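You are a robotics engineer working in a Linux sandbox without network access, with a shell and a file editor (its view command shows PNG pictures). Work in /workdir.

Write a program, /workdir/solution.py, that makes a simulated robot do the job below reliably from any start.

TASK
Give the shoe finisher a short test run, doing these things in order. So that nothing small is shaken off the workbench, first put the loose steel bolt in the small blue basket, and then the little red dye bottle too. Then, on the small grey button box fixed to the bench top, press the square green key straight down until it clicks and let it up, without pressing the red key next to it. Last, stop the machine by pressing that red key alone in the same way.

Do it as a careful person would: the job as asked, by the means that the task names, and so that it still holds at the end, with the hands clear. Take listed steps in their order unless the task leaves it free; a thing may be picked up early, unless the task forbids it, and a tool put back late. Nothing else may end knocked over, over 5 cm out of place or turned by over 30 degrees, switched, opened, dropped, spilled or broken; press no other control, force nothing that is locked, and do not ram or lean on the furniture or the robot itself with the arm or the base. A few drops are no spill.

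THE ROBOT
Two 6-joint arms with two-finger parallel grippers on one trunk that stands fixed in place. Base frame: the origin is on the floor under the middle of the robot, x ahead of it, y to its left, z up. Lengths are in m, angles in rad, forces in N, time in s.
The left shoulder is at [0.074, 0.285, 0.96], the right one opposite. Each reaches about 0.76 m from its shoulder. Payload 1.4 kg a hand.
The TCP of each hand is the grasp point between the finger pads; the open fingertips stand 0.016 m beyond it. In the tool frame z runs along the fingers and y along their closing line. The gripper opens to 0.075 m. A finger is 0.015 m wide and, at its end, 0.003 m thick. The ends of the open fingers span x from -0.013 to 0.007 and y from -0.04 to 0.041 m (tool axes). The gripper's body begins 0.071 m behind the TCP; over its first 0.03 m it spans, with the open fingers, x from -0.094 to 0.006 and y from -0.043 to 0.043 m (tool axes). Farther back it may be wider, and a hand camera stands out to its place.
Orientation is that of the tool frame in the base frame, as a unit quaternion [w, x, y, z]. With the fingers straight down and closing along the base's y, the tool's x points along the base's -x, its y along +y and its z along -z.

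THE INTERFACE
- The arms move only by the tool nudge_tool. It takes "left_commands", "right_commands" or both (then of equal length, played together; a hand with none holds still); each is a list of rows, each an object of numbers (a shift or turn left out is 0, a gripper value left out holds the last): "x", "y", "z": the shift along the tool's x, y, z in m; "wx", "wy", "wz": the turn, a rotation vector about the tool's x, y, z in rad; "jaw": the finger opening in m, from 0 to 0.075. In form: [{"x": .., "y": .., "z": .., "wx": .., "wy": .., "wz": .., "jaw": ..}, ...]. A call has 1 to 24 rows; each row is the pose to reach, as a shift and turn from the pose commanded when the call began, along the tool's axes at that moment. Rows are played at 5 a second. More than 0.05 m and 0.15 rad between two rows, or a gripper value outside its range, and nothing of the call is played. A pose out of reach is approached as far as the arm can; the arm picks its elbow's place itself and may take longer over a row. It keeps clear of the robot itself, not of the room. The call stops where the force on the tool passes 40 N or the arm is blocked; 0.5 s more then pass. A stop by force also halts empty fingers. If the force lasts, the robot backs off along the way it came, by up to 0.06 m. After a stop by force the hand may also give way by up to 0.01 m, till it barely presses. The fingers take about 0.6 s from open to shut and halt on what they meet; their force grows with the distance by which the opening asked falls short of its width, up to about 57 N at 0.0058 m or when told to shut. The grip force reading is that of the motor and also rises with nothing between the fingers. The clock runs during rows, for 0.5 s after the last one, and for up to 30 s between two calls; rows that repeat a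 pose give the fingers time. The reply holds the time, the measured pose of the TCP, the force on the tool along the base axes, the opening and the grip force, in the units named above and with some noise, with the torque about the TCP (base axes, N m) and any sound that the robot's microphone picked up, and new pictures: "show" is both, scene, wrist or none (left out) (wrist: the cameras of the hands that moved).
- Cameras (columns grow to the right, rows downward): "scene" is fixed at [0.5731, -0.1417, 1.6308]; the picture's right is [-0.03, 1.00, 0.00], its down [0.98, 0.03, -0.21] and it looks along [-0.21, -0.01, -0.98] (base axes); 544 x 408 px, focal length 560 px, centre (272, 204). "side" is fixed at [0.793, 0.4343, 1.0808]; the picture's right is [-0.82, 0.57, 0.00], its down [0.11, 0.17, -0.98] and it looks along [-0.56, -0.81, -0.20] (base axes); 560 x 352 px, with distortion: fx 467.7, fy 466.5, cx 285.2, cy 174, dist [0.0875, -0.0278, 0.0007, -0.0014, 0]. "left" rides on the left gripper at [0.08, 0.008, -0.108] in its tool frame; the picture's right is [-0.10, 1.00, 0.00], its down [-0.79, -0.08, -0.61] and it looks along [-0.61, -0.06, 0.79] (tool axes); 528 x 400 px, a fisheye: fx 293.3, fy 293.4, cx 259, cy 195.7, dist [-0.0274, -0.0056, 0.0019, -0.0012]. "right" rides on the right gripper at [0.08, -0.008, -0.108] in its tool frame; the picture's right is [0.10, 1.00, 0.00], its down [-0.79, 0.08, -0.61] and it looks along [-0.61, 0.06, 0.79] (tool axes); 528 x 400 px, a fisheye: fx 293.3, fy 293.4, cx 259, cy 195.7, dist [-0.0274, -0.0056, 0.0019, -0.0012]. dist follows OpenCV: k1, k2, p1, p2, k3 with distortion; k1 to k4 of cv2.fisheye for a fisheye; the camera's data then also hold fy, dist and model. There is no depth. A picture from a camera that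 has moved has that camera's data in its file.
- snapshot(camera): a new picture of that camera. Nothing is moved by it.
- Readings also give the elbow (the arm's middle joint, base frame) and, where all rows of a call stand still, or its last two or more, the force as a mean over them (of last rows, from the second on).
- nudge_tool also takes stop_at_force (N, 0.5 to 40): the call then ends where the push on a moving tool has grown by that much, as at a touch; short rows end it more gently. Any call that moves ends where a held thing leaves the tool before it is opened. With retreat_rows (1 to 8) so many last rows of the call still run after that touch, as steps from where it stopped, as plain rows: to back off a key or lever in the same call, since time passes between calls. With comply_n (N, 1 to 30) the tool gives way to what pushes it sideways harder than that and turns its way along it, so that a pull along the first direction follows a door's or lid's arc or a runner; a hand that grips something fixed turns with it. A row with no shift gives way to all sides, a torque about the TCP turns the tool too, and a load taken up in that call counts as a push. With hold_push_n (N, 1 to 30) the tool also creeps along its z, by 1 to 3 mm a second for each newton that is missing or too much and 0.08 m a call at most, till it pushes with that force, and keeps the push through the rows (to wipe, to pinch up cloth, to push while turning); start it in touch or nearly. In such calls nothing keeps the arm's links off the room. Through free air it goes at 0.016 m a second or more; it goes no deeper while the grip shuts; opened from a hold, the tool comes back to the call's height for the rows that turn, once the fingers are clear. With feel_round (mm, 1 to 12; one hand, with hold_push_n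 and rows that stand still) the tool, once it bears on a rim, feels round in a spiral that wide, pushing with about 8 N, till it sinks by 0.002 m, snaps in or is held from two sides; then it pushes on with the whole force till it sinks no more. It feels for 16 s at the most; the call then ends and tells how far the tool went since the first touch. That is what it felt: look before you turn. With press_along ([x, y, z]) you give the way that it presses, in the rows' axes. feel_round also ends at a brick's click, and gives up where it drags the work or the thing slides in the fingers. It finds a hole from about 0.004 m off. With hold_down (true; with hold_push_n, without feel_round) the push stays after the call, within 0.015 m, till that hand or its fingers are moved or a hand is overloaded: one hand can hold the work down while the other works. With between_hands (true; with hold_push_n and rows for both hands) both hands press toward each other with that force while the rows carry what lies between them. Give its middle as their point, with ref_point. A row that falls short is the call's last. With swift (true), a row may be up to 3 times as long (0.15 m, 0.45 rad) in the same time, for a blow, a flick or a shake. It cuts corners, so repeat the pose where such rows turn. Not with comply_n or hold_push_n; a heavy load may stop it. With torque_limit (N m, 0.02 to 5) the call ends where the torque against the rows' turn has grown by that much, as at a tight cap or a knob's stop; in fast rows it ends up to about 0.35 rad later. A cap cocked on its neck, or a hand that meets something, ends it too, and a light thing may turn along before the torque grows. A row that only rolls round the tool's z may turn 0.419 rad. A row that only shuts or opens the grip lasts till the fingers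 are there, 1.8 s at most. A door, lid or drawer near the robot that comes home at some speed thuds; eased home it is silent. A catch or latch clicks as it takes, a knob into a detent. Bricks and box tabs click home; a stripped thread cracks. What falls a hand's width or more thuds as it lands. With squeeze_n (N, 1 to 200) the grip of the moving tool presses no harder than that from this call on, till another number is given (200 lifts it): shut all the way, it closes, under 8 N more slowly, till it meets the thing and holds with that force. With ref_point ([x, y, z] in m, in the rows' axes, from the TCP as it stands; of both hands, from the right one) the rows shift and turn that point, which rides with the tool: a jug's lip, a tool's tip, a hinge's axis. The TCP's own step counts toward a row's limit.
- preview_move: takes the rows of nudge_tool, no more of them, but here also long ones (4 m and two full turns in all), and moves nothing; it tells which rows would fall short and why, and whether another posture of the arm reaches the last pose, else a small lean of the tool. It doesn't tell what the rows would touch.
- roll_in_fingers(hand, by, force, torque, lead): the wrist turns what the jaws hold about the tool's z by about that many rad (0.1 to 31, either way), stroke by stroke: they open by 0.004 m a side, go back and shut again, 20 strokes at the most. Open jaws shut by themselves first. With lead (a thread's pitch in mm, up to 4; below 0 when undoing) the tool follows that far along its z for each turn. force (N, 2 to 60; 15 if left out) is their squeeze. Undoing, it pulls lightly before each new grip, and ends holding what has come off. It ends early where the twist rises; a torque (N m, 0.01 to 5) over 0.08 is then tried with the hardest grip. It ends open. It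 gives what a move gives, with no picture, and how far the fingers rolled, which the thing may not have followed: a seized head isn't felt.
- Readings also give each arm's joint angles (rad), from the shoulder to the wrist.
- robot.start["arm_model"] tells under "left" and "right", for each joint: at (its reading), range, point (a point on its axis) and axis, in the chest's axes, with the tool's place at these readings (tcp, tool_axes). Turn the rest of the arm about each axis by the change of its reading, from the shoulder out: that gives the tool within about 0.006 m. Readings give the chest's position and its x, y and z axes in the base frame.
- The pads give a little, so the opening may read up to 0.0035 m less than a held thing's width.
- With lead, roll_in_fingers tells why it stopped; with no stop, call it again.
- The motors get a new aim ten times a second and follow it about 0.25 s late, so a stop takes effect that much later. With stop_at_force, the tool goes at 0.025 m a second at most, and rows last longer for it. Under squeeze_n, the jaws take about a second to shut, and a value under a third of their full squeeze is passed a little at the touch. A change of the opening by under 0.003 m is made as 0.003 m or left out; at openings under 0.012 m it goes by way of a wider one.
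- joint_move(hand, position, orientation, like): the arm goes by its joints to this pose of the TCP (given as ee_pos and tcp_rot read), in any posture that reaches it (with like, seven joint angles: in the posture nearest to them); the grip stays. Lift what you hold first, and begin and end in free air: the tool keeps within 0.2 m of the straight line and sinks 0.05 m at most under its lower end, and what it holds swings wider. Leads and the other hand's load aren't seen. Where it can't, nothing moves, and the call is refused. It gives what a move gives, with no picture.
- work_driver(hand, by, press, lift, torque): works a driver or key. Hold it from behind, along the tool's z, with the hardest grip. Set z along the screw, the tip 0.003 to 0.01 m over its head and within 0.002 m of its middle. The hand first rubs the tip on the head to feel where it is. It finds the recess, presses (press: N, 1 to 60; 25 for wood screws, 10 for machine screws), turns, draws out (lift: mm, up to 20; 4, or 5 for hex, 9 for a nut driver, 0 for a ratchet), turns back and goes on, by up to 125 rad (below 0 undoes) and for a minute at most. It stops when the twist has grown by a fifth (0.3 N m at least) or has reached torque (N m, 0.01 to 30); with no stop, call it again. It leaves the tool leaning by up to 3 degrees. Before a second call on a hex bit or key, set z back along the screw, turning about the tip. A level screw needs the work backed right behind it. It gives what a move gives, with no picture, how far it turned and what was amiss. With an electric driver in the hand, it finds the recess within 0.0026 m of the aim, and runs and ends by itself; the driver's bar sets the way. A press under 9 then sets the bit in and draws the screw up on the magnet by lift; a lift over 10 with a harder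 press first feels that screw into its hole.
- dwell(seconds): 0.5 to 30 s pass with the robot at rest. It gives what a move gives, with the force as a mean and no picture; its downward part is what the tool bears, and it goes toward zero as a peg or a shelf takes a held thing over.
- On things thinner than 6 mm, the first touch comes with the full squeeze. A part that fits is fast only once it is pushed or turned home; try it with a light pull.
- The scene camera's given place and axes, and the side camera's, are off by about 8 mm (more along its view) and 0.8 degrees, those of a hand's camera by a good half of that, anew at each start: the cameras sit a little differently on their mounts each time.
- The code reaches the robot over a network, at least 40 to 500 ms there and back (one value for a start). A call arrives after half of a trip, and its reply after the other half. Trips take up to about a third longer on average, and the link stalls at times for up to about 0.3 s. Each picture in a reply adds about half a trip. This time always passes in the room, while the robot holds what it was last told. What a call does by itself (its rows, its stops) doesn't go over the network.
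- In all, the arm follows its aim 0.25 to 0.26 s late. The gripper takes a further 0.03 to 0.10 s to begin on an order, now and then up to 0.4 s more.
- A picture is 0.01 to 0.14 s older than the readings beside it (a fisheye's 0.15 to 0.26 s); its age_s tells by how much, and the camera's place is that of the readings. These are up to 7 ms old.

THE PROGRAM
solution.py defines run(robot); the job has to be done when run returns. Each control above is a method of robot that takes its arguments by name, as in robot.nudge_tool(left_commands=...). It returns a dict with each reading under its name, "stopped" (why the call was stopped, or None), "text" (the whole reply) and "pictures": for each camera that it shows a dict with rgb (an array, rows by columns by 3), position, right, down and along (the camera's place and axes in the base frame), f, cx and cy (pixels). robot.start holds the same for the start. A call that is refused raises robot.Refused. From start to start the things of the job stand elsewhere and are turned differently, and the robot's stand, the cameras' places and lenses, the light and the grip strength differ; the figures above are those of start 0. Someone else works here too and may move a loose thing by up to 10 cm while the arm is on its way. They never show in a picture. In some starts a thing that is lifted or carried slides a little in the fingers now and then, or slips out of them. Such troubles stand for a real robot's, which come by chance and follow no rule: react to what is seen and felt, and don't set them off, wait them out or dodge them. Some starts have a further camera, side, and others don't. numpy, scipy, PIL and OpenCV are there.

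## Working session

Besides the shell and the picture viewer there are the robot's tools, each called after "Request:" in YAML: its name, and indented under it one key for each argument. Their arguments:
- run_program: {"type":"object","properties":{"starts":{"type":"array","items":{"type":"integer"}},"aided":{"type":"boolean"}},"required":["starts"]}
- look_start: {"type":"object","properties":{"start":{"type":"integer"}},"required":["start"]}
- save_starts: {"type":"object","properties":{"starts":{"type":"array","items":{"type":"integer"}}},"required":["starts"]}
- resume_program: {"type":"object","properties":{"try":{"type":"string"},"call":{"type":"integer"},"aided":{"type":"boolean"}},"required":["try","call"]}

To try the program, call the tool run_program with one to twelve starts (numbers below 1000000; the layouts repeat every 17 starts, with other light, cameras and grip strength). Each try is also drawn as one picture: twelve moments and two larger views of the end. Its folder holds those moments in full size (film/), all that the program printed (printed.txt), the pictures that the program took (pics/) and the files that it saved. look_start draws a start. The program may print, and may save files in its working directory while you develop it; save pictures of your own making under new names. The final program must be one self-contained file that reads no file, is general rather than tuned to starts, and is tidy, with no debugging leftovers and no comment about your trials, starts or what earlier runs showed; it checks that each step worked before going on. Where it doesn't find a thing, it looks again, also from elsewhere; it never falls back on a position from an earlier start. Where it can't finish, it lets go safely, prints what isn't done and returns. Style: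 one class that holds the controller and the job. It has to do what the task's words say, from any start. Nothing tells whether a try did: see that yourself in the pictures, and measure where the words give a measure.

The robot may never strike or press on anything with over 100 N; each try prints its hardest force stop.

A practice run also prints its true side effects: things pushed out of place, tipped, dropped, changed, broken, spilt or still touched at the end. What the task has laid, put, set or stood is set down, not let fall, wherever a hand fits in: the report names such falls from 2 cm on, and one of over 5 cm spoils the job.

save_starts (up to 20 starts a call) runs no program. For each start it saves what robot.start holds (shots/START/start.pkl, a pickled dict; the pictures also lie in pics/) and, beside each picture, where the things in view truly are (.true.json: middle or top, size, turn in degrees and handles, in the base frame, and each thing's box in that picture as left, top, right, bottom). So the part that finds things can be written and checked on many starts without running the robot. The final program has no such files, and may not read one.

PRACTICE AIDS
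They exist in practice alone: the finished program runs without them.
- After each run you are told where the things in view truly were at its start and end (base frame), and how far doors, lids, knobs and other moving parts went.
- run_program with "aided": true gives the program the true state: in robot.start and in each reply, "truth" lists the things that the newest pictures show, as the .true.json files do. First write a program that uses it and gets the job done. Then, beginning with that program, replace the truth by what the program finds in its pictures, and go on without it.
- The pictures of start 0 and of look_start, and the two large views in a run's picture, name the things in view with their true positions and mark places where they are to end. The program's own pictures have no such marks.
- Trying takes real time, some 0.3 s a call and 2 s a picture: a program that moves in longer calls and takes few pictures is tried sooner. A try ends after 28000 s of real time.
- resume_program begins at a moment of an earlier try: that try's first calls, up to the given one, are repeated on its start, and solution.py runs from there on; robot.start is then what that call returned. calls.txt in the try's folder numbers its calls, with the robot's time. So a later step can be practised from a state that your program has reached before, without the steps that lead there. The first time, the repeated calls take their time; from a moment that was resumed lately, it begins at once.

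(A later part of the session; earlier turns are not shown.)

```bash
cd /workdir && sed -n 420,880p solution.py
```

```text
        lying = unit(heading(guesses[:, 2]) + slope * UP)
        return middle, np.tile(UP, (len(guesses), 1)) if upright else lying

    def box_fit(self, view, image, foot, yaw, half, height, width):
        """How well upright boxes, standing on these points, fit a colour image of the view."""
        inside, outside, width = [], [], self.margin(view, foot, width)
        for side in range(4):
            normal = heading(yaw + side * np.pi / 2)
            along = np.cross(UP, normal)
            wall, span = foot + half[side % 2] * normal, half[1 - side % 2]
            facing = dot(view.p - wall, normal)[:, None] > 0
            edge = wall + np.where(facing, 0.0, height) * UP
            out = unit(np.cross(along, edge - view.p))
            out *= np.sign(dot(out, edge - foot - height / 2 * UP))[:, None]
            steps = np.linspace(-0.92, 0.92, max(5, int(span * 150)))[:, None] * span
            line = edge[:, None] + steps * along[:, None]
            inside.append(line - width * out[:, None])
            outside.append(line + width * out[:, None])
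        return self.contrast(view, image, np.hstack(inside), np.hstack(outside))

    def bolt_image(self, view):
        """What may be steel.  In the basket it mirrors the blue, but is greyer or darker."""
        basket = self.things.get("basket")
        if not basket:
            return view.thing
        corners = np.array([(1, 1), (1, -1), (-1, -1), (-1, 1)])
        edge = np.linspace(corners, np.roll(corners, 1, axis=0), 8).reshape(-1, 2)
        axes = heading(basket.yaw + np.array([0, np.pi / 2]))
        outer, inner = (basket.p + edge * (BASKET_HALF + grow) @ axes
                        for grow in (0.002, -BASKET_WALL - 0.002))
        whole = self.cover(view, np.vstack([outer, outer + BASKET_HEIGHT * UP]))
        floor = (self.cover(view, inner + BASKET_FLOOR * UP)
                 * self.cover(view, inner + BASKET_HEIGHT * UP))
        size = int(0.016 * view.f[0] / np.linalg.norm(basket.p - view.p))
        usual = cv2.medianBlur(view.rgb.astype(np.uint8), 2 * min(size, 40) + 1)
        red, _, blue = np.moveaxis(np.log((usual + 4.0) / (blur(view.rgb, 0.8) + 4)), -1, 0)
        greyer = ramp(blue - red, 0.03, 0.12) * floor
        steel = greyer + ramp(blue, 0.05, 0.25) * cv2.dilate(greyer, disk(size // 4))
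        steel = np.where(floor * np.isfinite(view.thing), np.minimum(steel, 1.0), np.nan)
        return np.where(whole, steel, view.thing).astype(np.float32)

    def find(self, name, views, expected=None, lenient=False):
        """The best fit of a loose thing, near its expected place if there is one, or None."""
        if name == "bolt":
            for view in views:
                view.bolt = self.bolt_image(view)
        best = max((self.find_as(name, upright, views, expected)
                    for upright in ((True, False) if name == "bottle" else (False,))),
                   key=lambda thing: thing.support * (1.15 if thing.upright else 1.0))
        if best.support and expected is not None and np.linalg.norm(best.p - expected) < 0.025:
            lenient = True
        return best if best.score > (0.65 if lenient else 1.0) * SEEN[name] else None

    def find_as(self, name, upright, views, expected):
        step, yaws, widths = {"bolt": (0.003, 20, (3, 2.5, 2, 1.5, 1.5, 1.5)),
                              "bottle": (0.005, 1 if upright else 16, (5, 4, 3, 2, 1.5, 1.5)),
                              "basket": (0.009, 15, (8, 6, 4, 3, 2, 2, 2))}[name]
        widths = np.array(widths) / 1000
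        missed = self.missed[name] if expected is None else []

        def fits(guesses, width):
            if name == "basket":
                foot = np.column_stack([guesses[:, :2], np.full(len(guesses), self.bench)])
                each = [self.box_fit(view, view.blue, foot, guesses[:, 2], BASKET_HALF,
                                     BASKET_HEIGHT, width) for view in views]
            else:
                pose = self.rod_pose(name, upright, guesses)
                each = [self.rod_fit(view, name, *pose, width) for view in views]
            misses = sum(np.linalg.norm(guesses[:, :2] - p[:2], axis=1) < 0.03 for p in missed)
            return np.array(each) - 0.08 * misses

        def score(guesses, width):
            each = fits(guesses, width)
            return (each * np.abs(each)).sum(axis=0) * (1 + self.nearness(guesses, expected))

        best = Record(name=name, upright=upright, score=0.0, support=0.0)
        cells = self.likely_cells(name, upright, views, step, expected)
        if not len(cells):
            return best
        angles = np.arange(yaws) * (np.pi if name == "basket" else 2 * np.pi) / yaws
        guesses = np.column_stack([np.repeat(cells, yaws, axis=0), np.tile(angles, len(cells))])
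        rough = score(guesses, widths[0])
        for _ in range(4):
            seed = guesses[np.argmax(rough)]
            guess = self.climb(score, seed, (step, step, 0.12), widths, count=150)[None]
            support = score(guess, widths[-1])[0]
            if support > best.support:
                best.support, best.score = support, fits(guess, widths[-1]).max()
                best.p, best.yaw = np.append(guess[0, :2], self.bench), guess[0, 2]
                if name != "basket":
                    (best.p,), (best.axis,) = self.rod_pose(name, upright, guess)
            rough[(np.linalg.norm(guesses[:, :2] - seed[:2], axis=1) < 0.02)
                  & (np.cos(guesses[:, 2] - seed[2]) > 0.5)] = -1
            if rough.max() < 0.3 * best.support:
                break
        return best

    @staticmethod
    def nearness(places, expected):
        if expected is None:
            return 0.0
        return 0.6 * np.exp(-np.square((places[:, :2] - expected[:2]) / 0.03).sum(axis=1))

    def likely_cells(self, name, upright, views, step, expected):
        """The free places near a given one where the views show most of the thing's colour."""
        cells = np.moveaxis(np.mgrid[0.15:0.78:step, -0.65:0.65:step], 0, -1)
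        height = {"bolt": 0.005, "bottle": 0.06 if upright else 0.013, "basket": 0.04}[name]
        points = np.dstack([cells, np.full(cells.shape[:2], self.bench + height)])
        likely = np.zeros(cells.shape[:2])
        for view in views:
            image = getattr(view, {"basket": "blue", "bolt": "bolt", "bottle": "thing"}[name])
            shown = self.sample(view, image, points)
            shown = np.nan_to_num(shown, nan=0.3)
            if name == "basket":
                spot = blur(shown, 0.02 / step)
            else:
                size = PROFILES[name][-1, 1] / step
                spot = blur(shown, 0.6 * size) - cv2.morphologyEx(
                    shown, cv2.MORPH_OPEN, disk(int(2 * size) + 1))
            steep = view.p[2] - points[..., 2] > 0.45 * np.linalg.norm(points - view.p, axis=-1)
            likely += steep * np.maximum(spot, 0) ** 2
        if expected is not None:
            distance = np.linalg.norm(cells - expected[:2], axis=-1)
            likely = (likely + (distance < 0.011)) * (distance < 0.14)
        ground = points - height * UP
        likely *= ~(self.sample(self.map.view, self.map.beside, ground) > 0.5)
        for middle, yaw, half, _ in self.fixtures():
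            likely *= self.box_distance(ground, middle, yaw, half) > 0
        order = np.argsort(-likely.ravel())[:min(300, np.sum(likely > 0.05))]
        return cells.reshape(-1, 2)[order]

    def fixtures(self):
        """The button box, its conduit and the isolator panel as (middle, yaw, half, height)."""
        red = self.keys["red"]
        along = unit(red - self.keys["green"])
        away = np.cross(UP, along)
        away *= np.sign(away @ red)
        yaw = np.arctan2(along[1], along[0])
        return [(red + a * along + b * away, yaw, np.array(half), height)
                for a, b, half, height in FIXTURES]

    def basket_distance(self, points):
        """Level distance from the basket's outer wall; below zero within it."""
        basket = self.things["basket"]
        return self.box_distance(points, basket.p, basket.yaw, BASKET_HALF)

    @staticmethod
    def box_distance(points, middle, yaw, half):
        axes = heading(yaw + np.array([0, np.pi / 2]))
        beyond = np.abs((points - middle) @ axes.T) - half
        return np.linalg.norm(np.maximum(beyond, 0), axis=-1) + np.minimum(beyond.max(axis=-1), 0)

    def key_pixels(self, view):
        """The pixels of the green and the red key: two like, solid patches side by side."""
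        patches = []
        for image in (view.key_green, view.key_red):
            solid = cv2.morphologyEx((image > 0.5).astype(np.uint8), cv2.MORPH_OPEN, disk(1))
            outlines = cv2.findContours(cv2.morphologyEx(solid, cv2.MORPH_CLOSE, disk(2)),
                                        cv2.RETR_EXTERNAL, cv2.CHAIN_APPROX_NONE)[0]
            moments = [cv2.moments(cv2.convexHull(outline)) for outline in outlines]
            patches.append([(np.array([m["m10"], m["m01"]]) / m["m00"], np.sqrt(m["m00"]) + 1)
                            for m, outline in zip(moments, outlines)
                            if 30 < m["m00"] < 1.4 * cv2.contourArea(outline)])
        best, least = None, 0.5
        for (green, green_size), (red, red_size) in product(*patches):
            between = self.pick_pixels(view.thing, np.linspace(green, red, 9)[None, 3:6]).mean()
            spacing = 2 * np.linalg.norm(green - red) / (green_size + red_size)
            misfit = (abs(np.log(green_size / red_size)) + 0.5 * (1 - between)
                      + abs(np.log(spacing * KEY_SIDE / KEY_SPACING + 1e-9)))
            if misfit < least:
                best, least = (green, red), misfit
        return best

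    def find_keys(self, view):
        """The places of the green and the red key, by their spacing in a view, or None."""
        pixels = self.key_pixels(view)
        if not pixels:
            return None
        green, red = (self.at_height(view, pixel, view.p[2] - 1.0) for pixel in pixels)
        level = view.p[2] - KEY_SPACING / np.linalg.norm(green - red)
        return [self.at_height(view, pixel, level) for pixel in pixels]

    def fit_keys(self, view):
        """How far a close view shows the two keys from their places on the map, or None."""
        along = self.keys["red"] - self.keys["green"]

        def fit(shifts, width):
            yaw = np.full(len(shifts), np.arctan2(along[1], along[0]))
            return np.mean([
                self.box_fit(view, image, self.keys[colour] - KEY_HEIGHT / 2 * UP + shifts, yaw,
                             (KEY_SIDE / 2,) * 2, KEY_HEIGHT, width)
                for colour, image in (("green", view.key_green), ("red", view.key_red))], axis=0)

        def score(shifts, width):
            return fit(shifts, width) * np.exp(-np.square(shifts / 0.05).sum(axis=1))

        grid = np.array(list(product(*(np.arange(-n, n + 1, 3) for n in (24, 24, 12))))) / 1000
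        shift = self.climb(score, grid[np.argmax(score(grid, 0.003))], [0.003] * 3,
                           np.array([3, 2.5, 2, 1.5, 1, 1, 1]) / 1000)
        return shift if fit(shift[None], 0.0015)[0] > 0.55 else None

    def fit_grip(self, view, arm):
        """How far the held bottle has slid and tilted in the fingers, if its shoulder shows."""
        held, (p, R) = arm.held, self.pose(arm)
        length, radius = PROFILES["bottle"][-1, 0], PROFILES["bottle"][0, 1]
        solid, arc = np.maximum(view.thing, view.red), np.linspace(-0.9, 0.9, 7)[:, None]

        def fits(guesses, width):
            axes = R @ turn(guesses[:, 1:] * [0, 1, 0])
            middle = p + dot(axes, (held.p - guesses[:, :1] * held.up)[:, None])
            axis = axes @ held.axis
            side = unit(np.cross(axis, middle - view.p))[:, None]
            ring = (middle + (BOTTLE_SHOULDER - length / 2) * axis)[:, None] + radius * (
                np.sin(arc) * side + np.cos(arc) * np.cross(axis[:, None], side))
            body, cap = (
                np.mean([self.sample(view, view.red, ring + d * axis[:, None]) for d in steps], 0)
                for steps in ((-width, -0.005, -0.009), (width, 0.009, 0.015)))
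            inside, outside = (self.sample(view, solid, self.rod_outline(
                view.p, middle, axis, BOTTLE_BODY, length, g)[:, :-5]) for g in (-width, width))
            outline = np.nan_to_num(inside - outside)
            return (np.nan_to_num(body - cap).mean(axis=1),
                    0.3 * outline[:, :-5].mean(axis=1) + 0.4 * outline[:, -5:].mean(axis=1))

        def score(guesses, width):
            return sum(fits(guesses, width)) - 0.3 * np.square(guesses[:, 1])

        grid = np.array(list(product(np.arange(-0.01, 0.046, 0.002), np.arange(-0.9, 0.91, 0.06))))
        best = self.climb(score, grid[np.argmax(score(grid, 0.003))], (0.002, 0.06),
                          np.array([3, 2, 1.5, 1.5]) / 1000)
        return best if fits(best[None], 0.0015)[0][0] > 0.6 else np.zeros(2)

    # ------------------------------------------------------------------ the arms

    def make_arm(self, name, side):
        """An arm's state.  Its true pose is its reading, moved by shift and turned by twist."""
        start = self.robot.start
        arm = Record(name=name, side=side, base=start["chest position"] + ARM_BASE * [1, side, 1],
                     shift=np.zeros(3), twist=np.eye(3), unseen=np.inf, held=None, parked=False,
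                     offset=np.zeros(6), play=np.zeros(6))
        self.read(arm, start)
        arm.command = arm.q
        view = self.make_view(start["pictures"][name])
        arm.camera_p, arm.camera_R = (view.p - arm.p) @ arm.R, arm.R.T @ view.R
        return arm

    def read(self, arm, reply):
        arm.p = np.array(reply[f"{arm.name}_ee_pos"], float)
        arm.R = Rotation.from_quat(np.roll(reply[f"{arm.name}_tcp_rot"], -1)).as_matrix()
        arm.q = self.joints(arm, arm.p, arm.R)[0]
        arm.gap = reply[f"{arm.name}_finger_gap"]

    @staticmethod
    def pose(arm):
        return arm.p + arm.shift, arm.R @ arm.twist

    def hanging(self, arm):
        """How far the fingers, or what they hold, reach below the TCP."""
        if not arm.held:
            return TIP
        profile, up = PROFILES[arm.held.name], self.pose(arm)[1][2]
        steep = min(abs(up @ arm.held.axis), 1.0)
        return max(TIP, steep * profile[-1, 0] / 2 + np.sqrt(1 - steep ** 2) * profile[0, 1]
                   - up @ arm.held.p)

    @staticmethod
    def tool_pose(arm, q):
        """The readings of the tool's pose at these joint angles."""
        leans = np.cumsum(q[..., 1:4], axis=-1)
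        wrist = (arm.base + (SHOULDER_OUT + np.sin(leans) @ LINKS)[..., None] * heading(q[..., 0])
                 + (np.cos(leans) @ LINKS)[..., None] * UP)
        angles = np.concatenate([leans[..., 2:], q[..., 4:]], axis=-1)
        R = turn(q[..., :1] * UP) @ Rotation.from_euler("YXZ", angles).as_matrix()
        return wrist - R @ WRIST, R

    @staticmethod
    def joints(arm, p, R):
        """The joint angles for these readings, and how far they are from the arm's limits."""
        wrist = p + R @ WRIST - arm.base
        azimuth = np.arctan2(wrist[..., 1], wrist[..., 0])
        lean, side, spin = Rotation.from_matrix(
            turn(-azimuth[..., None] * UP) @ R).as_euler("YXZ").T
        lean = lean % (2 * np.pi)
        upper, fore, last = LINKS
        out = np.hypot(wrist[..., 0], wrist[..., 1]) - SHOULDER_OUT - last * np.sin(lean)
        up = wrist[..., 2] - last * np.cos(lean)
        span = np.hypot(out, up)
        elbow = np.arccos(np.clip((span ** 2 - upper ** 2 - fore ** 2) / (2 * upper * fore), -1, 1))
        bent = np.arctan2(fore * np.sin(elbow), upper + fore * np.cos(elbow))
        shoulder = np.arctan2(out, up) - bent
        q = np.stack([azimuth, shoulder, elbow, lean - shoulder - elbow, side, spin], axis=-1)
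        room = np.minimum(q - JOINT_LIMITS[0], JOINT_LIMITS[1] - q).min(axis=-1)
        return q, np.minimum(room, 8 * (upper + fore - span))

    def move(self, arm, p, R, pace=0.03, jaw=None, touching=False):
        """Bring the TCP to a pose along a straight line, by pace a row.

        The joints are led by their play and by the offset that they last showed in free air,
        which a move that may end touching something does not measure."""
        p, R = p - arm.shift, R @ arm.twist.T
        share = np.linspace(0, 1, 120)[:, None]
        goal = self.joints(arm, p, R)[0]
        turning = self.tool_pose(arm, arm.q + share * (goal - arm.q))[1]
        path = self.joints(arm, arm.p + share * (p - arm.p), turning)[0]
        plays = [arm.play]
        for step in np.diff(path, axis=0):
            plays.append(np.clip(plays[-1] + 6 * step, -JOINT_PLAY, JOINT_PLAY))
        commands = path + arm.offset + plays
        commands += (1 - share) * (arm.command - commands[0])
        commands[1:] = np.clip(commands[1:], *JOINT_LIMITS)
        places, axes = self.tool_pose(arm, commands)
        shifts = np.linalg.norm(np.diff(places, axis=0), axis=1)
        turns = np.linalg.norm(turn_vector(axes[1:] @ np.swapaxes(axes[:-1], 1, 2)), axis=1)
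        rows = np.append(0, np.cumsum(np.maximum(shifts, turns / 3.5) / pace + 1e-9))
        easing = rows[-1] - min(rows[-1], 1.0) * np.array([0.4, 0.12, 0.0, 0.0])
        times = np.append(np.linspace(0, easing[0], int(easing[0]) + 2)[1:], easing[1:])
        commands = np.transpose([np.interp(times, rows, joint) for joint in commands.T])
        arm.play, arm.parked = plays[-1], False
        arm.unseen += np.linalg.norm(p - arm.p) + 0.15 * np.linalg.norm(goal - arm.q)
        reply = self.send(arm, commands, jaw)
        if not touching:
            if arm.p[2] - p[2] > 0.005 and reply[f"{arm.name}_wrist_force"][2] > 7:
                raise InterruptedError("the hand has met something on its way")
            lag = np.clip(arm.command - arm.q - arm.offset - arm.play, -0.04, 0.04)
            play = np.clip(arm.play + 0.6 * lag, -JOINT_PLAY, JOINT_PLAY)
            arm.offset, arm.play = arm.offset + lag - (play - arm.play), play

    def bear_down(self, arm, force):
        """Press straight down harder by this force, by leading the soft joints further."""
        levers = (self.tool_pose(arm, arm.q + 1e-3 * np.eye(6))[0] - arm.p)[:, 2] / 1e-3
        forces = np.minimum(np.arange(1, force + 3), force)
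        commands = arm.command - np.outer(forces, levers / JOINT_STIFFNESS)
        self.send(arm, np.clip(commands, *JOINT_LIMITS), None)

    def send(self, arm, commands, jaw, **options):
        """Play joint commands as rows of the tool; a stop or a lost thing is a setback."""
        for first in range(0, len(commands), 24):
            batch = commands[first:first + 24]
            p, R = self.tool_pose(arm, arm.command)
            places, axes = self.tool_pose(arm, batch)
            rows = [dict(zip(("x", "y", "z", "wx", "wy", "wz"), row), **(
                {} if jaw is None else {"jaw": jaw}))
                for row in np.hstack([(places - p) @ R, turn_vector(R.T @ axes)]).tolist()]
            reply = self.robot.nudge_tool(**{f"{arm.name}_commands": rows}, **options)
            self.read(arm, reply)
            self.clicked |= "click" in str(reply.get("heard"))
            arm.command = arm.q if reply["stopped"] else batch[-1]
            if arm.held and (arm.gap < JAW_EMPTY or "left the tool" in str(reply["stopped"])):
                name, arm.held = arm.held.name, None
                raise InterruptedError(f"the {name} has left the fingers")
            if reply["stopped"]:
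                raise InterruptedError(reply["stopped"])
        return reply

    def set_jaw(self, arm, jaw, **options):
        """Open or shut the fingers, again if the call is stopped before they are there."""
        for _ in range(3):
            with suppress(InterruptedError):
                self.send(arm, np.tile(arm.command, (3, 1)), jaw, **options)
                return

    def touch_down(self, arm, p, R, early=0.02):
        """Lower the hand to where it should touch, and on till it sinks no more."""
        self.move(arm, p, R, pace=0.01, touching=True)
        if self.pose(arm)[0][2] - p[2] > early:
            raise InterruptedError("the hand has touched too early")
        for depth in (0.005, 0.010, 0.015, 0.020):
            height = arm.p[2]
            self.move(arm, p - depth * UP, R, pace=0.005, touching=True)
            if height - arm.p[2] < 0.0025:
                return
        raise InterruptedError("nothing is met where it should be")

    def rise(self, arm):
        """Go straight up till clear of the loose things, then back to travelling height."""
        p, R = self.pose(arm)
        clear = self.bench + BASKET_HEIGHT + self.hanging(arm)
        above, hover = self.route(p, R, max(clear - p[2], 0.0))
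        if above[2] > p[2] + 0.005:
            self.move(arm, above, R, pace=0.015)
        if hover[2] > above[2] + 0.005:
            self.move(arm, hover, R)

    def travel(self, arm, p, R, jaw=None):
        """Go to a high pose, with the other arm out of the way."""
        for other in self.arms:
            if other is not arm:
                self.park(other)
        self.move(arm, p, R, pace=0.025 if arm.held else 0.038, jaw=jaw)

    def park(self, arm):
        if not arm.parked:
            self.rise(arm)
            rest = arm.base + [0.19, arm.side * 0.12, 0.04]
            self.move(arm, rest, attitude(0.0, 0.15), pace=0.038)
            arm.parked = True

    def snapshot(self, camera):
        return self.make_view(self.robot.snapshot(camera=camera)["pictures"][camera])

    def look(self, arm, view=None):
        """A view from the hand, which also brings the hand's shift and twist up to date."""
        view = view or self.snapshot(arm.name)
        p, R = self.pose(arm)
        for doubt in ((0.004, 0.012), (0.010, 0.03), (0.016, 0.06))[int(arm.unseen > 0.2):]:
            view.p, view.R = p + R @ arm.camera_p, R @ arm.camera_R
            view.registered = self.register(view, p, np.repeat(doubt, 3))
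            if view.registered:
                R = view.R @ arm.camera_R.T
                arm.shift, arm.twist = view.p - R @ arm.camera_p - arm.p, arm.R.T @ R
                arm.unseen = 0.0
                break
        p, R = self.pose(arm)
        view.p, view.R = p + R @ arm.camera_p, R @ arm.camera_R
        for side in (-1, 1):
            finger = (FINGER_OUTLINE + [0, arm.gap / 2, 0]) * [1, side, 1]
            hidden = cv2.dilate(self.cover(view, p + finger @ R.T), disk(3)) > 0
            for image in (view.thing, view.red, view.blue, view.key_green, view.key_red):
                image[hidden] = np.nan
        return view

    def face(self, arm, target, spin=0.0):
        """Turn the hand's camera on a place of the bench, from high up; spin turns it aside."""
        offset = (target - arm.base) * [1, 1, 0]
        yaw = np.arctan2(offset[1], offset[0])
        out = np.clip(np.linalg.norm(offset) - 0.10 * np.cos(spin), 0.24, 0.44)
        tilt = np.interp(out, (0.24, 0.44), (0.05, 0.2 + 0.2 * np.cos(spin)))
        p = np.append((arm.base + out * heading(yaw))[:2], self.bench + VIEWING_HEIGHT)
        self.rise(arm)
        self.travel(arm, p, attitude(yaw, tilt) @ turn(-spin * UP),
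                    jaw=None if arm.held else JAW_WIDE)

    # ------------------------------------------------------------------ planning

    @staticmethod
    def finger_points(gap):
        """Points on the edges of the fingers, in the tool's frame."""
        height = np.arange(0, 0.076, 0.005)
        back = -np.interp(height, (0, 0.039, 0.055, 0.075), (0.013, 0.042, 0.058, 0.089))
        thick = np.interp(height, (0, 0.056, 0.075), (0.003, 0.020, 0.024))
        return np.vstack([
            np.column_stack([0.007 + (back - 0.007) * share,
                             side * (gap / 2 + (1 - 0.6 * share) * thick), TIP - height])
            for share in (0.0, 0.3, 0.65, 1.0) for side in (-1, 1)])

    def obstacles(self, but):
        """What stands on the bench, as boxes of (middle, yaw, half sizes, height)."""
        boxes = self.fixtures()
        for name, thing in self.things.items():
            if thing and name not in but:
                if name == "basket":
                    half, height = BASKET_HALF, BASKET_HEIGHT
                else:
                    length, radius = PROFILES[name][-1, 0], PROFILES[name][0, 1]
                    half = np.array([radius if thing.upright else length / 2, radius])
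                    height = length if thing.upright else 2 * radius
                boxes.append((thing.p, thing.yaw, half, height))
        return boxes

    def clearance(self, points, boxes):
        return np.min([np.maximum(self.box_distance(points, middle, yaw, half),
                                  points[..., 2] - self.bench - height)
```

```bash
cd /workdir && sed -n 880,1330p solution.py
```

```text
                                  points[..., 2] - self.bench - height)
                       for middle, yaw, half, height in boxes], axis=(0, -1))

    def is_hidden(self, view, thing):
        """Whether the view can't show much of a bolt or bottle at its known place."""
        length = PROFILES[thing.name][-1, 0]
        points = thing.p + np.outer(np.linspace(-0.45, 0.45, 7) * length, thing.axis)
        sight = np.linspace(points, view.p, 40, axis=1)
        image = self.bolt_image(view) if thing.name == "bolt" else view.thing
        return np.mean((self.clearance(sight, self.obstacles([thing.name])) < 0)
                       | np.isnan(self.sample(view, image, points[None])[0])) > 0.25

    def room_in_basket(self, points):
        """How far points are within the basket's walls or above its rim."""
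        return np.maximum(-self.basket_distance(points) - BASKET_WALL,
                          points[..., 2] - self.bench - BASKET_HEIGHT).min(axis=-1)

    def route(self, p, R, rise):
        """The way out from a pose: a place straight above it, then one at travelling height."""
        above, back = p + rise * UP, UP - R[..., 2]
        height = max(TRAVEL_HEIGHT, *(BASKET_HEIGHT + 0.045 + self.hanging(a) for a in self.arms))
        climb = np.maximum(self.bench + height - above[..., 2:], 0.0)
        return above, above + back / back[..., 2:] * climb

    def reach_cost(self, arm, places, R):
        room = np.min([self.joints(arm, p - arm.shift, R @ arm.twist.T)[1] for p in places], axis=0)
        return 3 * shortfall(room, 0.25) + WORST_COST * (room < 0.03)

    def repeat_cost(self, arm, p, R):
        """A pose that was tried before and has not worked is avoided."""
        return sum(3 * np.exp(-np.square((p - plan.p) / 0.02).sum(axis=1)
                              - np.square((R - plan.R) / 0.5).sum(axis=(1, 2)))
                   for plan in self.tried if plan.arm is arm)

    def pose_cost(self, arm, p, R, rise, fingers, boxes):
        """The cost of poses of a hand in the open: for reach, for tight room and for tilt."""
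        hand = np.vstack([fingers, HAND_BODY]) @ np.swapaxes(R, 1, 2)
        above, hover = self.route(p, R, rise)
        clear = np.minimum(self.clearance(hand + p[:, None], boxes),
                           self.clearance(hand[:, len(fingers):] + hover[:, None], boxes))
        return (self.reach_cost(arm, (p, above, hover), R) + self.repeat_cost(arm, p, R)
                + 2 * shortfall(clear, 0.02) + 3 * shortfall(clear, 0.005) + 4 * (1 + R[:, 2, 2]))

    def plan_pick(self, arm, thing, jaw):
        """The best grip on a thing that also lets this arm bring it to the basket."""
        if thing.upright:
            yaws, rolls, slides = np.arange(0, 2 * np.pi, np.pi / 12), [0.0], [0.0]
        else:
            yaws, rolls = thing.yaw + np.array([0, np.pi]), np.linspace(-0.5, 0.5, 11)
            slides = (-0.01, 0.0, 0.008, 0.015)
        yaw, pitch, roll, slide = np.transpose(list(
            product(yaws, np.linspace(-0.5, 0.9, 21), rolls, slides)))
        R, fingers = attitude(yaw, pitch, roll), self.finger_points(jaw)
        p = thing.p + np.outer(slide, thing.axis) - R @ [-0.001, 0.0, TIP - 0.005]
        p[:, 2] = (self.bench + BOTTLE_GRIP_HEIGHT * thing.upright
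                   - (R[:, 2] @ fingers.T).min(axis=1))
        rise = 0.045 if thing.upright else 0.014 + 1.4 * PROFILES[thing.name][0, 1]
        thickness = THICKNESS[thing.name]
        tip_height = (jaw + thickness) / 2 * np.sin(roll)  # of the upper finger, once it is shut
        cost = (self.pose_cost(arm, p, R, rise, fingers, self.obstacles([thing.name]))
                + np.square(2.5 * tip_height / thickness) + 3 * shortfall(jaw - thickness, 0.022)
                + np.square(slide / np.where(slide > 0, 0.014, 0.008)))
        basket = self.things["basket"].p
        toward = np.arctan2(*(basket - arm.base)[1::-1])
        entry = np.tile(basket + 0.14 * UP - 0.015 * heading(toward), (len(p), 1))
        tilt = np.minimum(pitch + (0.0 if thing.upright else 0.6), 0.9)
        cost += 0.7 * self.reach_cost(arm, [entry], attitude(toward, tilt))
        best = np.argmin(cost)
        return Record(arm=arm, p=p[best], R=R[best], rise=rise, jaw=jaw, cost=cost[best])

    def plan_place(self, arm):
        """The best pose to let go of the held thing, low down in the basket.

        A guess is the place along and across the basket, the gap left under the thing, and
        the hand's yaw, pitch and roll."""
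        held, basket = arm.held, self.things["basket"]
        length, radius = PROFILES[held.name][-1, 0], PROFILES[held.name][0, 1]
        ends = np.outer([-1, 1], held.axis * length / 2)
        fingers = self.finger_points(JAW_TO_RELEASE[held.name])
        rest = np.array([np.arctan2(-held.up[0], -held.up[2]), np.arcsin(held.up[1])])
        leeway = 0.05 if held.upright else 0.45
        floor = basket.p + BASKET_FLOOR * UP
        sides = heading(basket.yaw + np.array([0, np.pi / 2]))
        boxes, others = self.obstacles([held.name]), self.obstacles([held.name, "basket"])

        def poses(guesses):
            R = attitude(guesses[:, 3], *(rest + leeway * guesses[:, 4:]).T)
            gap = np.abs(guesses[:, 2:3]) * (not held.upright)
            height = gap + np.abs(R[:, 2] @ ends[0])[:, None] + radius * (not held.upright)
            middle = floor + guesses[:, :2] @ sides + height * UP
            return middle - R @ held.p, R, middle, gap

        def cost(guesses):
            p, R, middle, gap = poses(guesses)
            turned = np.swapaxes(R, 1, 2)
            level = (middle[:, None] + ends @ turned) * [1, 1, 0] + self.bench * UP
            hand = p[:, None] + fingers @ turned
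            tight = np.minimum(self.room_in_basket(hand), self.clearance(hand, others))
            body = self.clearance(p[:, None] + HAND_BODY @ turned, boxes)
            room = np.minimum(self.room_in_basket(level), self.clearance(level, others)) - radius
            sinking = middle[:, 2] - floor[2] - (length / 2 if held.upright else radius)
            places = (p, *self.route(p, R, BASKET_HEIGHT + 0.008 - gap))
            return (self.reach_cost(arm, places, R) + self.repeat_cost(arm, p, R)
                    + 3 * shortfall(tight, 0.007) + 3 * shortfall(tight, 0.0015)
                    + 3 * shortfall(body, 0.008) + 3 * shortfall(room, 0.012)
                    + np.square(gap[:, 0] / (1.6 * radius)) + WORST_COST * (sinking > 0.042)
                    + np.square(guesses[:, 4:]).sum(axis=1) + 2 * (1 + R[:, 2, 2])
                    + (held.name == "bolt") * 1.5 * shortfall(np.abs(guesses[:, 0]), 0.036))

        bounds = np.array([0.045, 0.012, 3.5 * radius, np.pi, 1.2, 1.2])
        guesses = self.random.uniform(-bounds, bounds, (5000, 6))
        rough, found = cost(guesses), []
        for _ in range(4):
            seed = guesses[np.argmin(rough)]
            found.append(self.climb(lambda some, _: -cost(some), seed,
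                                    bounds / [5, 3, 5, 12, 4, 4], range(8)))
            rough[(guesses[:, 0] * seed[0] > 0) & (np.cos(guesses[:, 3] - seed[3]) > 0.7)] = np.inf
        costs = cost(np.array(found))
        (p,), (R,), _, ((gap,),) = poses(found[np.argmin(costs)][None])
        return Record(arm=arm, p=p, R=R, rise=BASKET_HEIGHT + 0.008 - gap, jaw=None,
                      cost=costs.min())

    def plan_press(self, arm, colour):
        """The best pose of the shut fingers on the middle of a key."""
        yaw, pitch, roll = np.transpose(list(product(
            np.arange(-2.4, 2.5, 0.2), np.linspace(0, 0.9, 14), np.linspace(-0.6, 0.6, 7))))
        R = attitude(yaw, pitch, roll)
        fingers = self.finger_points(0.0)
        contact = np.outer(np.interp(pitch, (0, 0.2), (-0.002, 0.005)), [1, 0, 0]) + [0, 0, TIP]
        p = self.keys[colour] - np.einsum("nij,nj->ni", R, contact)
        p[:, 2] = self.keys[colour][2] + KEY_HEIGHT / 2 - (R[:, 2] @ fingers.T).min(axis=1)
        rise, all_but_the_box = 0.014, self.obstacles([])[1:]
        cost = np.square(roll / 0.4) + self.pose_cost(arm, p, R, rise, fingers, all_but_the_box)
        best = np.argmin(cost)
        return Record(arm=arm, p=p[best], R=R[best], rise=rise, cost=cost[best])

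    # ------------------------------------------------------------------ keeping track

    def overview(self):
        for arm in self.arms:
            self.park(arm)
        return self.snapshot("scene")

    def sweep(self, hint=None, around=None, everywhere=True):
        """Views from the hands: at a hint, at a place from three sides, all over the bench."""
        sights = [] if hint is None else [(hint, 0.0)]
        sights += [(around, spin) for spin in (0.0, 1.5, -1.5) if around is not None]
        sights += [(np.array([x, y, self.bench]), 0.0)
                   for y in (0.0, -0.22, 0.22, -0.45, 0.45) for x in (0.38, 0.56) if everywhere]
        for place, spin in sights:
            arm = min(self.arms, key=lambda arm: np.linalg.norm(place - arm.base) + bool(arm.held))
            self.face(arm, place, spin)
            yield self.look(arm)

    def survey(self):
        """Find the keys, map the bench, calibrate both hands and find the loose things."""
        scene = self.overview()
        green, red = self.find_keys(scene) or self.search_keys(scene)
        self.keys, self.bench = {"green": green, "red": red}, green[2] - KEY_LEVEL
        self.make_map(scene)
        views = [scene]
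        for arm in self.arms:
            self.face(arm, self.keys["green"] * [0.75, 0.5, 1])
            view = self.snapshot(arm.name)
            view.p, view.R = arm.camera_p, arm.camera_R
            arm.camera_p, arm.unseen = arm.camera_p + self.fit_mount(view), np.inf
            views.append(self.look(arm, view))
        for name in self.things:
            self.track(name, views)

    def search_keys(self, scene):
        """Find the keys with the hands, on a map whose guessed scale their spacing corrects."""
        self.make_map(scene)
        for glimpse in filter(None, map(self.find_keys, self.sweep())):
            sightings = []
            for view in self.sweep(around=np.mean(glimpse, axis=0), everywhere=False):
                keys = self.find_keys(view) if view.registered else None
                if keys:
                    scale = (view.p[2] - keys[0][2] + KEY_LEVEL) / (view.p[2] - self.bench)
                    if abs(scale - 1) < 0.1:
                        sightings.append(np.array(keys) + (scale - 1) * (view.p - scene.p))
            if sightings:
                return np.median(sightings, axis=0)
        raise RuntimeError("the green and red keys are nowhere to be seen")

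    def track(self, name, views, lenient=False):
        """Bring a thing's place up to date if the views show it; a basket takes its load along."""
        old = self.things[name]
        expected = old.p if old and (lenient or name not in self.lost) else None
        new = self.find(name, views, expected, lenient)
        if not new:
            return None
        if old and name == "basket":
            turned = wrap(2 * (new.yaw - old.yaw)) / 2
            new.yaw = old.yaw + turned
            for load in filter(None, (self.things["bolt"], self.things["bottle"])):
                if self.basket_distance(load.p) < 0:
                    load.p = new.p + turn(turned * UP) @ (load.p - old.p)
                    load.axis, load.yaw = turn(turned * UP) @ load.axis, load.yaw + turned
        self.things[name] = new
        self.lost.discard(name)
        return new

    def search(self, name):
        """Look for a thing from above, then with the hands; tell if it is found.

        At last a fainter likeness will do, near the place where it was."""
        views = [self.overview()]
        if name != "basket":
            self.track("basket", views)
        if self.track(name, views):
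            return True
        lost = name in self.lost
        faint = self.find(name, views, lenient=True) if lost else None
        basket = self.things["basket"]
        for view in self.sweep(faint and faint.p, basket and basket.p, everywhere=lost):
            views.append(view)
            if self.track(name, [views[0], view]):
                return True
        self.missed[name].clear()
        return lost and any(self.track(name, views, lenient) for lenient in (False, True))

    def follow(self, name, view):
        """The thing as a close view shows it, or None if it is gone.

        A bolt or bottle counts as unmoved while it is hidden or shows faintly at its place."""
        old = self.things[name]
        if name == "basket":
            return self.track(name, [view])
        if self.is_hidden(view, old):
            return old
        new = self.track(name, [view])
        faint = self.rod_fit(view, name, old.p[None], old.axis[None], 0.003)[0] > SEEN[name] / 2
        return new or (old if faint else None)

    def check_grip(self, arm, view):
        """Take note if the upright bottle no longer sits in the fingers as it did."""
        held = arm.held
        slide, tilt = self.fit_grip(view, arm) if held and held.upright else (0.0, 0.0)
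        if abs(slide) > 0.007 or abs(tilt) > 0.2:
            turned = turn([0.0, tilt, 0.0])
            held.p = turned @ (held.p - slide * held.up)
            held.axis, held.up = turned @ held.axis, turned @ held.up
            raise InterruptedError("the bottle has slid in the fingers")

    def approach(self, plan, name):
        """Bring the hand just above its planned pose, which follows the thing as it is seen."""
        arm = plan.arm
        self.tried.append(plan)
        self.travel(arm, self.route(plan.p, plan.R, plan.rise)[1], plan.R, jaw=plan.jaw)
        for slack in SLACKS:
            old, view = self.things[name], self.look(arm)
            self.check_grip(arm, view)
            new = self.follow(name, view)
            if not new:
                self.missed[name].append(old.p)
                self.lost.add(name)
                raise InterruptedError(f"the {name} is not where it was")
            turned = 0.0 if new.upright else wrap(2 * (new.yaw - old.yaw)) / 2
            if (abs(turned) > 0.25 or np.linalg.norm(new.p - old.p) > 0.015
                    or new.upright != old.upright):
                raise InterruptedError(f"the {name} has moved")
            plan.p = new.p + turn(turned * UP) @ (plan.p - old.p)
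            plan.R = turn(turned * UP) @ plan.R
            if self.align(plan, slack):
                return
        raise InterruptedError(f"the hand does not come to rest over the {name}")

    def align(self, plan, slack):
        """Tell if the hand is just above its planned pose; if it is not, move it there."""
        above, (p, R) = plan.p + plan.rise * UP, self.pose(plan.arm)
        error = (p - above) @ attitude(np.arctan2(-R[0, 1], R[1, 1])) / [0.004, 0.002, 0.008]
        if max(np.linalg.norm(error), np.linalg.norm(turn_vector(R @ plan.R.T)) / 0.04) < slack:
            return True
        self.move(plan.arm, above, plan.R, pace=0.02)
        return False

    def sight_keys(self, arm):
        """Look from the hand and, where the keys show well, go by them rather than the wood."""
        shift = self.fit_keys(self.look(arm))
        if shift is not None:
            arm.shift, arm.unseen = arm.shift - shift, 0.0

    # ------------------------------------------------------------------ the job

    def pick(self, name):
        thing = self.things[name]
        plan = cheapest(self.plan_pick(arm, thing, jaw)
                        for arm, jaw in product(self.arms, JAWS_TO_PICK[name]))
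        if plan.cost > WORST_COST:
            self.missed[name].append(thing.p)
            self.lost.add(name)
            raise InterruptedError(f"no hand can get at what looks like the {name}")
        arm = plan.arm
        self.approach(plan, name)
        if thing.upright:
            self.move(arm, plan.p, plan.R, pace=0.012)
        else:
            self.touch_down(arm, plan.p, plan.R, early=0.012)
        self.look(arm)
        self.set_jaw(arm, 0.0, squeeze_n=SQUEEZE[name])
        self.lost.add(name)
        if not JAW_EMPTY < arm.gap < THICKNESS[name] + 0.008:
            self.set_jaw(arm, plan.jaw)
            self.missed[name].append(thing.p)
            raise InterruptedError(f"the {name} is not between the fingers")
        thing, self.things[name], (p, R) = self.things[name], None, self.pose(arm)
        arm.held = Record(name=name, upright=thing.upright, home=plan, up=R[2],
                          p=(thing.p - p) @ R * [1, 0, 1], axis=unit(thing.axis @ R * [1, 0, 1]))
        self.rise(arm)
        self.check_grip(arm, self.look(arm))

    def place(self, arm):
        name, plan = arm.held.name, self.plan_place(arm)
        if plan.cost > WORST_COST:
            self.put_back(arm)
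            raise InterruptedError(f"this grip does not get the {name} into the basket")
        self.approach(plan, "basket")
        self.move(arm, plan.p + 0.022 * UP, plan.R, pace=0.012)
        self.look(arm)
        if arm.held.upright:
            self.touch_down(arm, plan.p, plan.R)
        else:
            self.move(arm, plan.p, plan.R, pace=0.008, touching=True)
        self.look(arm)
        p, R = self.pose(arm)
        if np.linalg.norm(p - plan.p) > 0.02:
            raise InterruptedError(f"the {name} does not get down into the basket")
        held, arm.held = arm.held, None
        self.set_jaw(arm, JAW_TO_RELEASE[name])
        if arm.gap < JAW_TO_RELEASE[name] - 0.002:  # wedged, the fingers would lift the basket
            self.set_jaw(arm, arm.gap - 0.001)
        axis = R @ held.axis
        self.things[name] = Record(name=name, upright=held.upright, p=p + R @ held.p, axis=axis,
                                   yaw=np.arctan2(axis[1], axis[0]))
        self.lost.discard(name)
        self.move(arm, plan.p + 0.03 * UP, plan.R, pace=0.008)
        self.rise(arm)
        views = [self.look(arm), self.overview()]
        self.track("basket", views)
        if not self.track(name, views) and not self.search(name):
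            print(f"The {name} was let go inside the basket, but is hidden there.")

    def put_back(self, arm):
        """Set the held thing down where it was taken."""
        home = arm.held.home
        self.rise(arm)
        self.travel(arm, self.route(home.p, home.R, home.rise)[1], home.R)
        self.look(arm)
        p = np.append(home.p[:2], self.bench + self.hanging(arm))
        self.move(arm, p + home.rise * UP, home.R, pace=0.02)
        self.touch_down(arm, p, home.R)
        arm.held = None
        self.set_jaw(arm, home.jaw)
        self.rise(arm)

    def put_in_basket(self, name):
        for _ in range(20):
            try:
                holder = next((arm for arm in self.arms if arm.held), None)
                for needed in ("basket",) if holder else ("basket", name):
                    if needed in self.lost and not self.search(needed):
                        raise RuntimeError(f"the {needed} is nowhere to be seen")
                if holder:
                    self.place(holder)
                elif self.basket_distance(self.things[name].p) > 0:
                    self.pick(name)
                else:
                    del self.to_do[name]
                    return
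            except InterruptedError as setback:
                self.recover(setback)
        raise RuntimeError(f"the {name} could not be put in the basket")

    def recover(self, setback):
        """Lift both hands clear; a further stop on the way up does not end that."""
        print(f"Trying again: {setback}.")
        for arm, _ in product(self.arms, range(3)):
            with suppress(InterruptedError):
                self.rise(arm)

    def press(self, plan, colour):
        """Press a key straight down, harder step by step till it clicks, and let it up."""
        arm, (above, hover) = plan.arm, self.route(plan.p, plan.R, plan.rise)
        self.tried.append(plan)
        self.travel(arm, hover, plan.R, jaw=0.0)
        for slack in SLACKS:
            self.sight_keys(arm)
            if self.align(plan, slack) and arm.unseen < 0.3:
                break
        else:
            raise InterruptedError(f"the hand is not surely over the {colour} key")
        self.clicked = False
        with suppress(InterruptedError):  # a stop by force ends the push
            self.move(arm, plan.p - KEY_TRAVEL * UP, plan.R, pace=0.006, touching=True)
            for force in KEY_PUSHES:
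                self.bear_down(arm, force)
                if self.clicked:
                    self.bear_down(arm, KEY_FOLLOW_THROUGH)
                    break
                self.sight_keys(arm)
                if np.linalg.norm((self.pose(arm)[0] - plan.p)[:2]) > 0.4 * KEY_SIDE:
                    break
        if self.clicked:
            del self.to_do[colour]
        self.move(arm, plan.p, plan.R, pace=0.015, touching=True)
        self.move(arm, above, plan.R, pace=0.01)
        self.rise(arm)

    def press_key(self, colour):
        for _ in range(6):
            plan = cheapest(self.plan_press(arm, colour) for arm in self.arms)
            if plan.cost > WORST_COST:
                raise RuntimeError(f"no hand can get at the {colour} key")
            try:
                self.press(plan, colour)
            except InterruptedError as setback:
                self.recover(setback)
            if colour not in self.to_do:
                return
        raise RuntimeError(f"the {colour} key did not click")

    def withdraw(self):
        """Set down whatever is still held, and park both arms."""
        for arm in self.arms:
            try:
                if arm.held:
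                    self.put_back(arm)
                self.park(arm)
            except (InterruptedError, self.robot.Refused) as failure:
                print(f"The {arm.name} arm is not parked: {failure}.")

    def run(self):
        try:
            self.survey()
            self.put_in_basket("bolt")
            self.put_in_basket("bottle")
            try:
                self.press_key("green")
            finally:  # the machine may be running even if no click was heard
                self.press_key("red")
        except (RuntimeError, InterruptedError, self.robot.Refused) as failure:
            print(f"Stopped: {failure}. Not done: {', '.join(self.to_do.values())}.")
        self.withdraw()


def run(robot):
    FinisherTestRun(robot).run()
```

Request:
run_program:
  starts: [200]

```text
start 200: the program ran to its end; ended at 154 s after 88 calls; force stops 0; side effects: none; picture: runs/034_start200/film.png
truly, at the start (base frame, m): bolt middle [0.318, 0.186, 0.746], turned 172.0 degrees; small basket middle [0.438, 0.074, 0.777], turned 36.0 degrees; small dye bottle middle [0.385, 0.35, 0.776], turned 135.0 degrees; green bench button middle [0.496, 0.365, 0.793], slid to -0.0 (shut 0.0, open 0.005); red bench button middle [0.535, 0.327, 0.793], slid to -0.0 (shut 0.0, open 0.005); bottle cap middle [0.385, 0.35, 0.808], turned 135.0 degrees; sanding block middle [0.403, 0.573, 0.755], turned 140.0 degrees; scouring sponge middle [0.513, 0.491, 0.756]; polish tin lid middle [0.216, 0.697, 0.756], turned -45.0 degrees; polish tin middle [0.216, 0.697, 0.749], turned -45.0 degrees; red isolator switch middle [0.632, 0.28, 0.84], turned to 90.0 degrees (shut 0.0, open 90.0); sole waist middle [0.494, 0.652, 0.742], turned to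 -0.0 degrees (shut 0.0, open 50.0); sole heel middle [0.527, 0.618, 0.742], turned to 0.0 degrees (shut 0.0, open 50.0); gum sole middle [0.454, 0.694, 0.742], turned 132.0 degrees
truly, at the end (base frame, m): bolt middle [0.42, 0.098, 0.75], turned 45.0 degrees; small basket middle [0.438, 0.074, 0.777], turned 37.0 degrees; small dye bottle middle [0.441, 0.056, 0.78], turned -173.0 degrees; green bench button middle [0.496, 0.365, 0.793], slid to -0.0 (shut 0.0, open 0.005); red bench button middle [0.535, 0.327, 0.793], slid to -0.0 (shut 0.0, open 0.005); sanding block middle [0.403, 0.573, 0.755], turned 140.0 degrees; scouring sponge middle [0.513, 0.491, 0.756]; polish tin lid middle [0.216, 0.697, 0.756], turned -45.0 degrees; polish tin middle [0.216, 0.697, 0.749], turned -45.0 degrees; sole waist middle [0.494, 0.652, 0.742], turned to -0.0 degrees (shut 0.0, open 50.0); sole heel middle [0.527, 0.618, 0.742], turned to 0.0 degrees (shut 0.0, open 50.0); gum sole middle [0.454, 0.694, 0.742], turned 132.0 degrees; red isolator switch middle [0.632, 0.28, 0.84], turned to 90.0 degrees (shut 0.0, open 90.0); bottle cap middle [0.441, 0.056, 0.812], turned -173.0 degrees
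truly, parts that move: green bench button slides from 0 (shut) to 5 (open) mm: -0 at the start, -0 to 5 on the way, -0 at the end; red bench button slides from 0 (shut) to 5 (open) mm: -0 at the start, -0 to 5 on the way, -0 at the end; red isolator switch turns from 0 (shut) to 90 (open) degrees: 90 at the start, 90 to 90 on the way, 90 at the end; sole waist turns from 0 (shut) to 50 (open) degrees: -0 at the start, -0 to -0 on the way, -0 at the end; sole heel turns from 0 (shut) to 50 (open) degrees: 0 at the start, 0 to 0 on the way, 0 at the end; sole ball turns from 0 (shut) to 50 (open) degrees: 0 at the start, 0 to 0 on the way, 0 at the end; top narrow drawer slides from 0 (shut) to 270 (open) mm: 0 at the start, 0 to 0 on the way, 0 at the end; second narrow drawer slides from 0 (shut) to 270 (open) mm: 0 at the start, 0 to 0 on the way, 0 at the end
```

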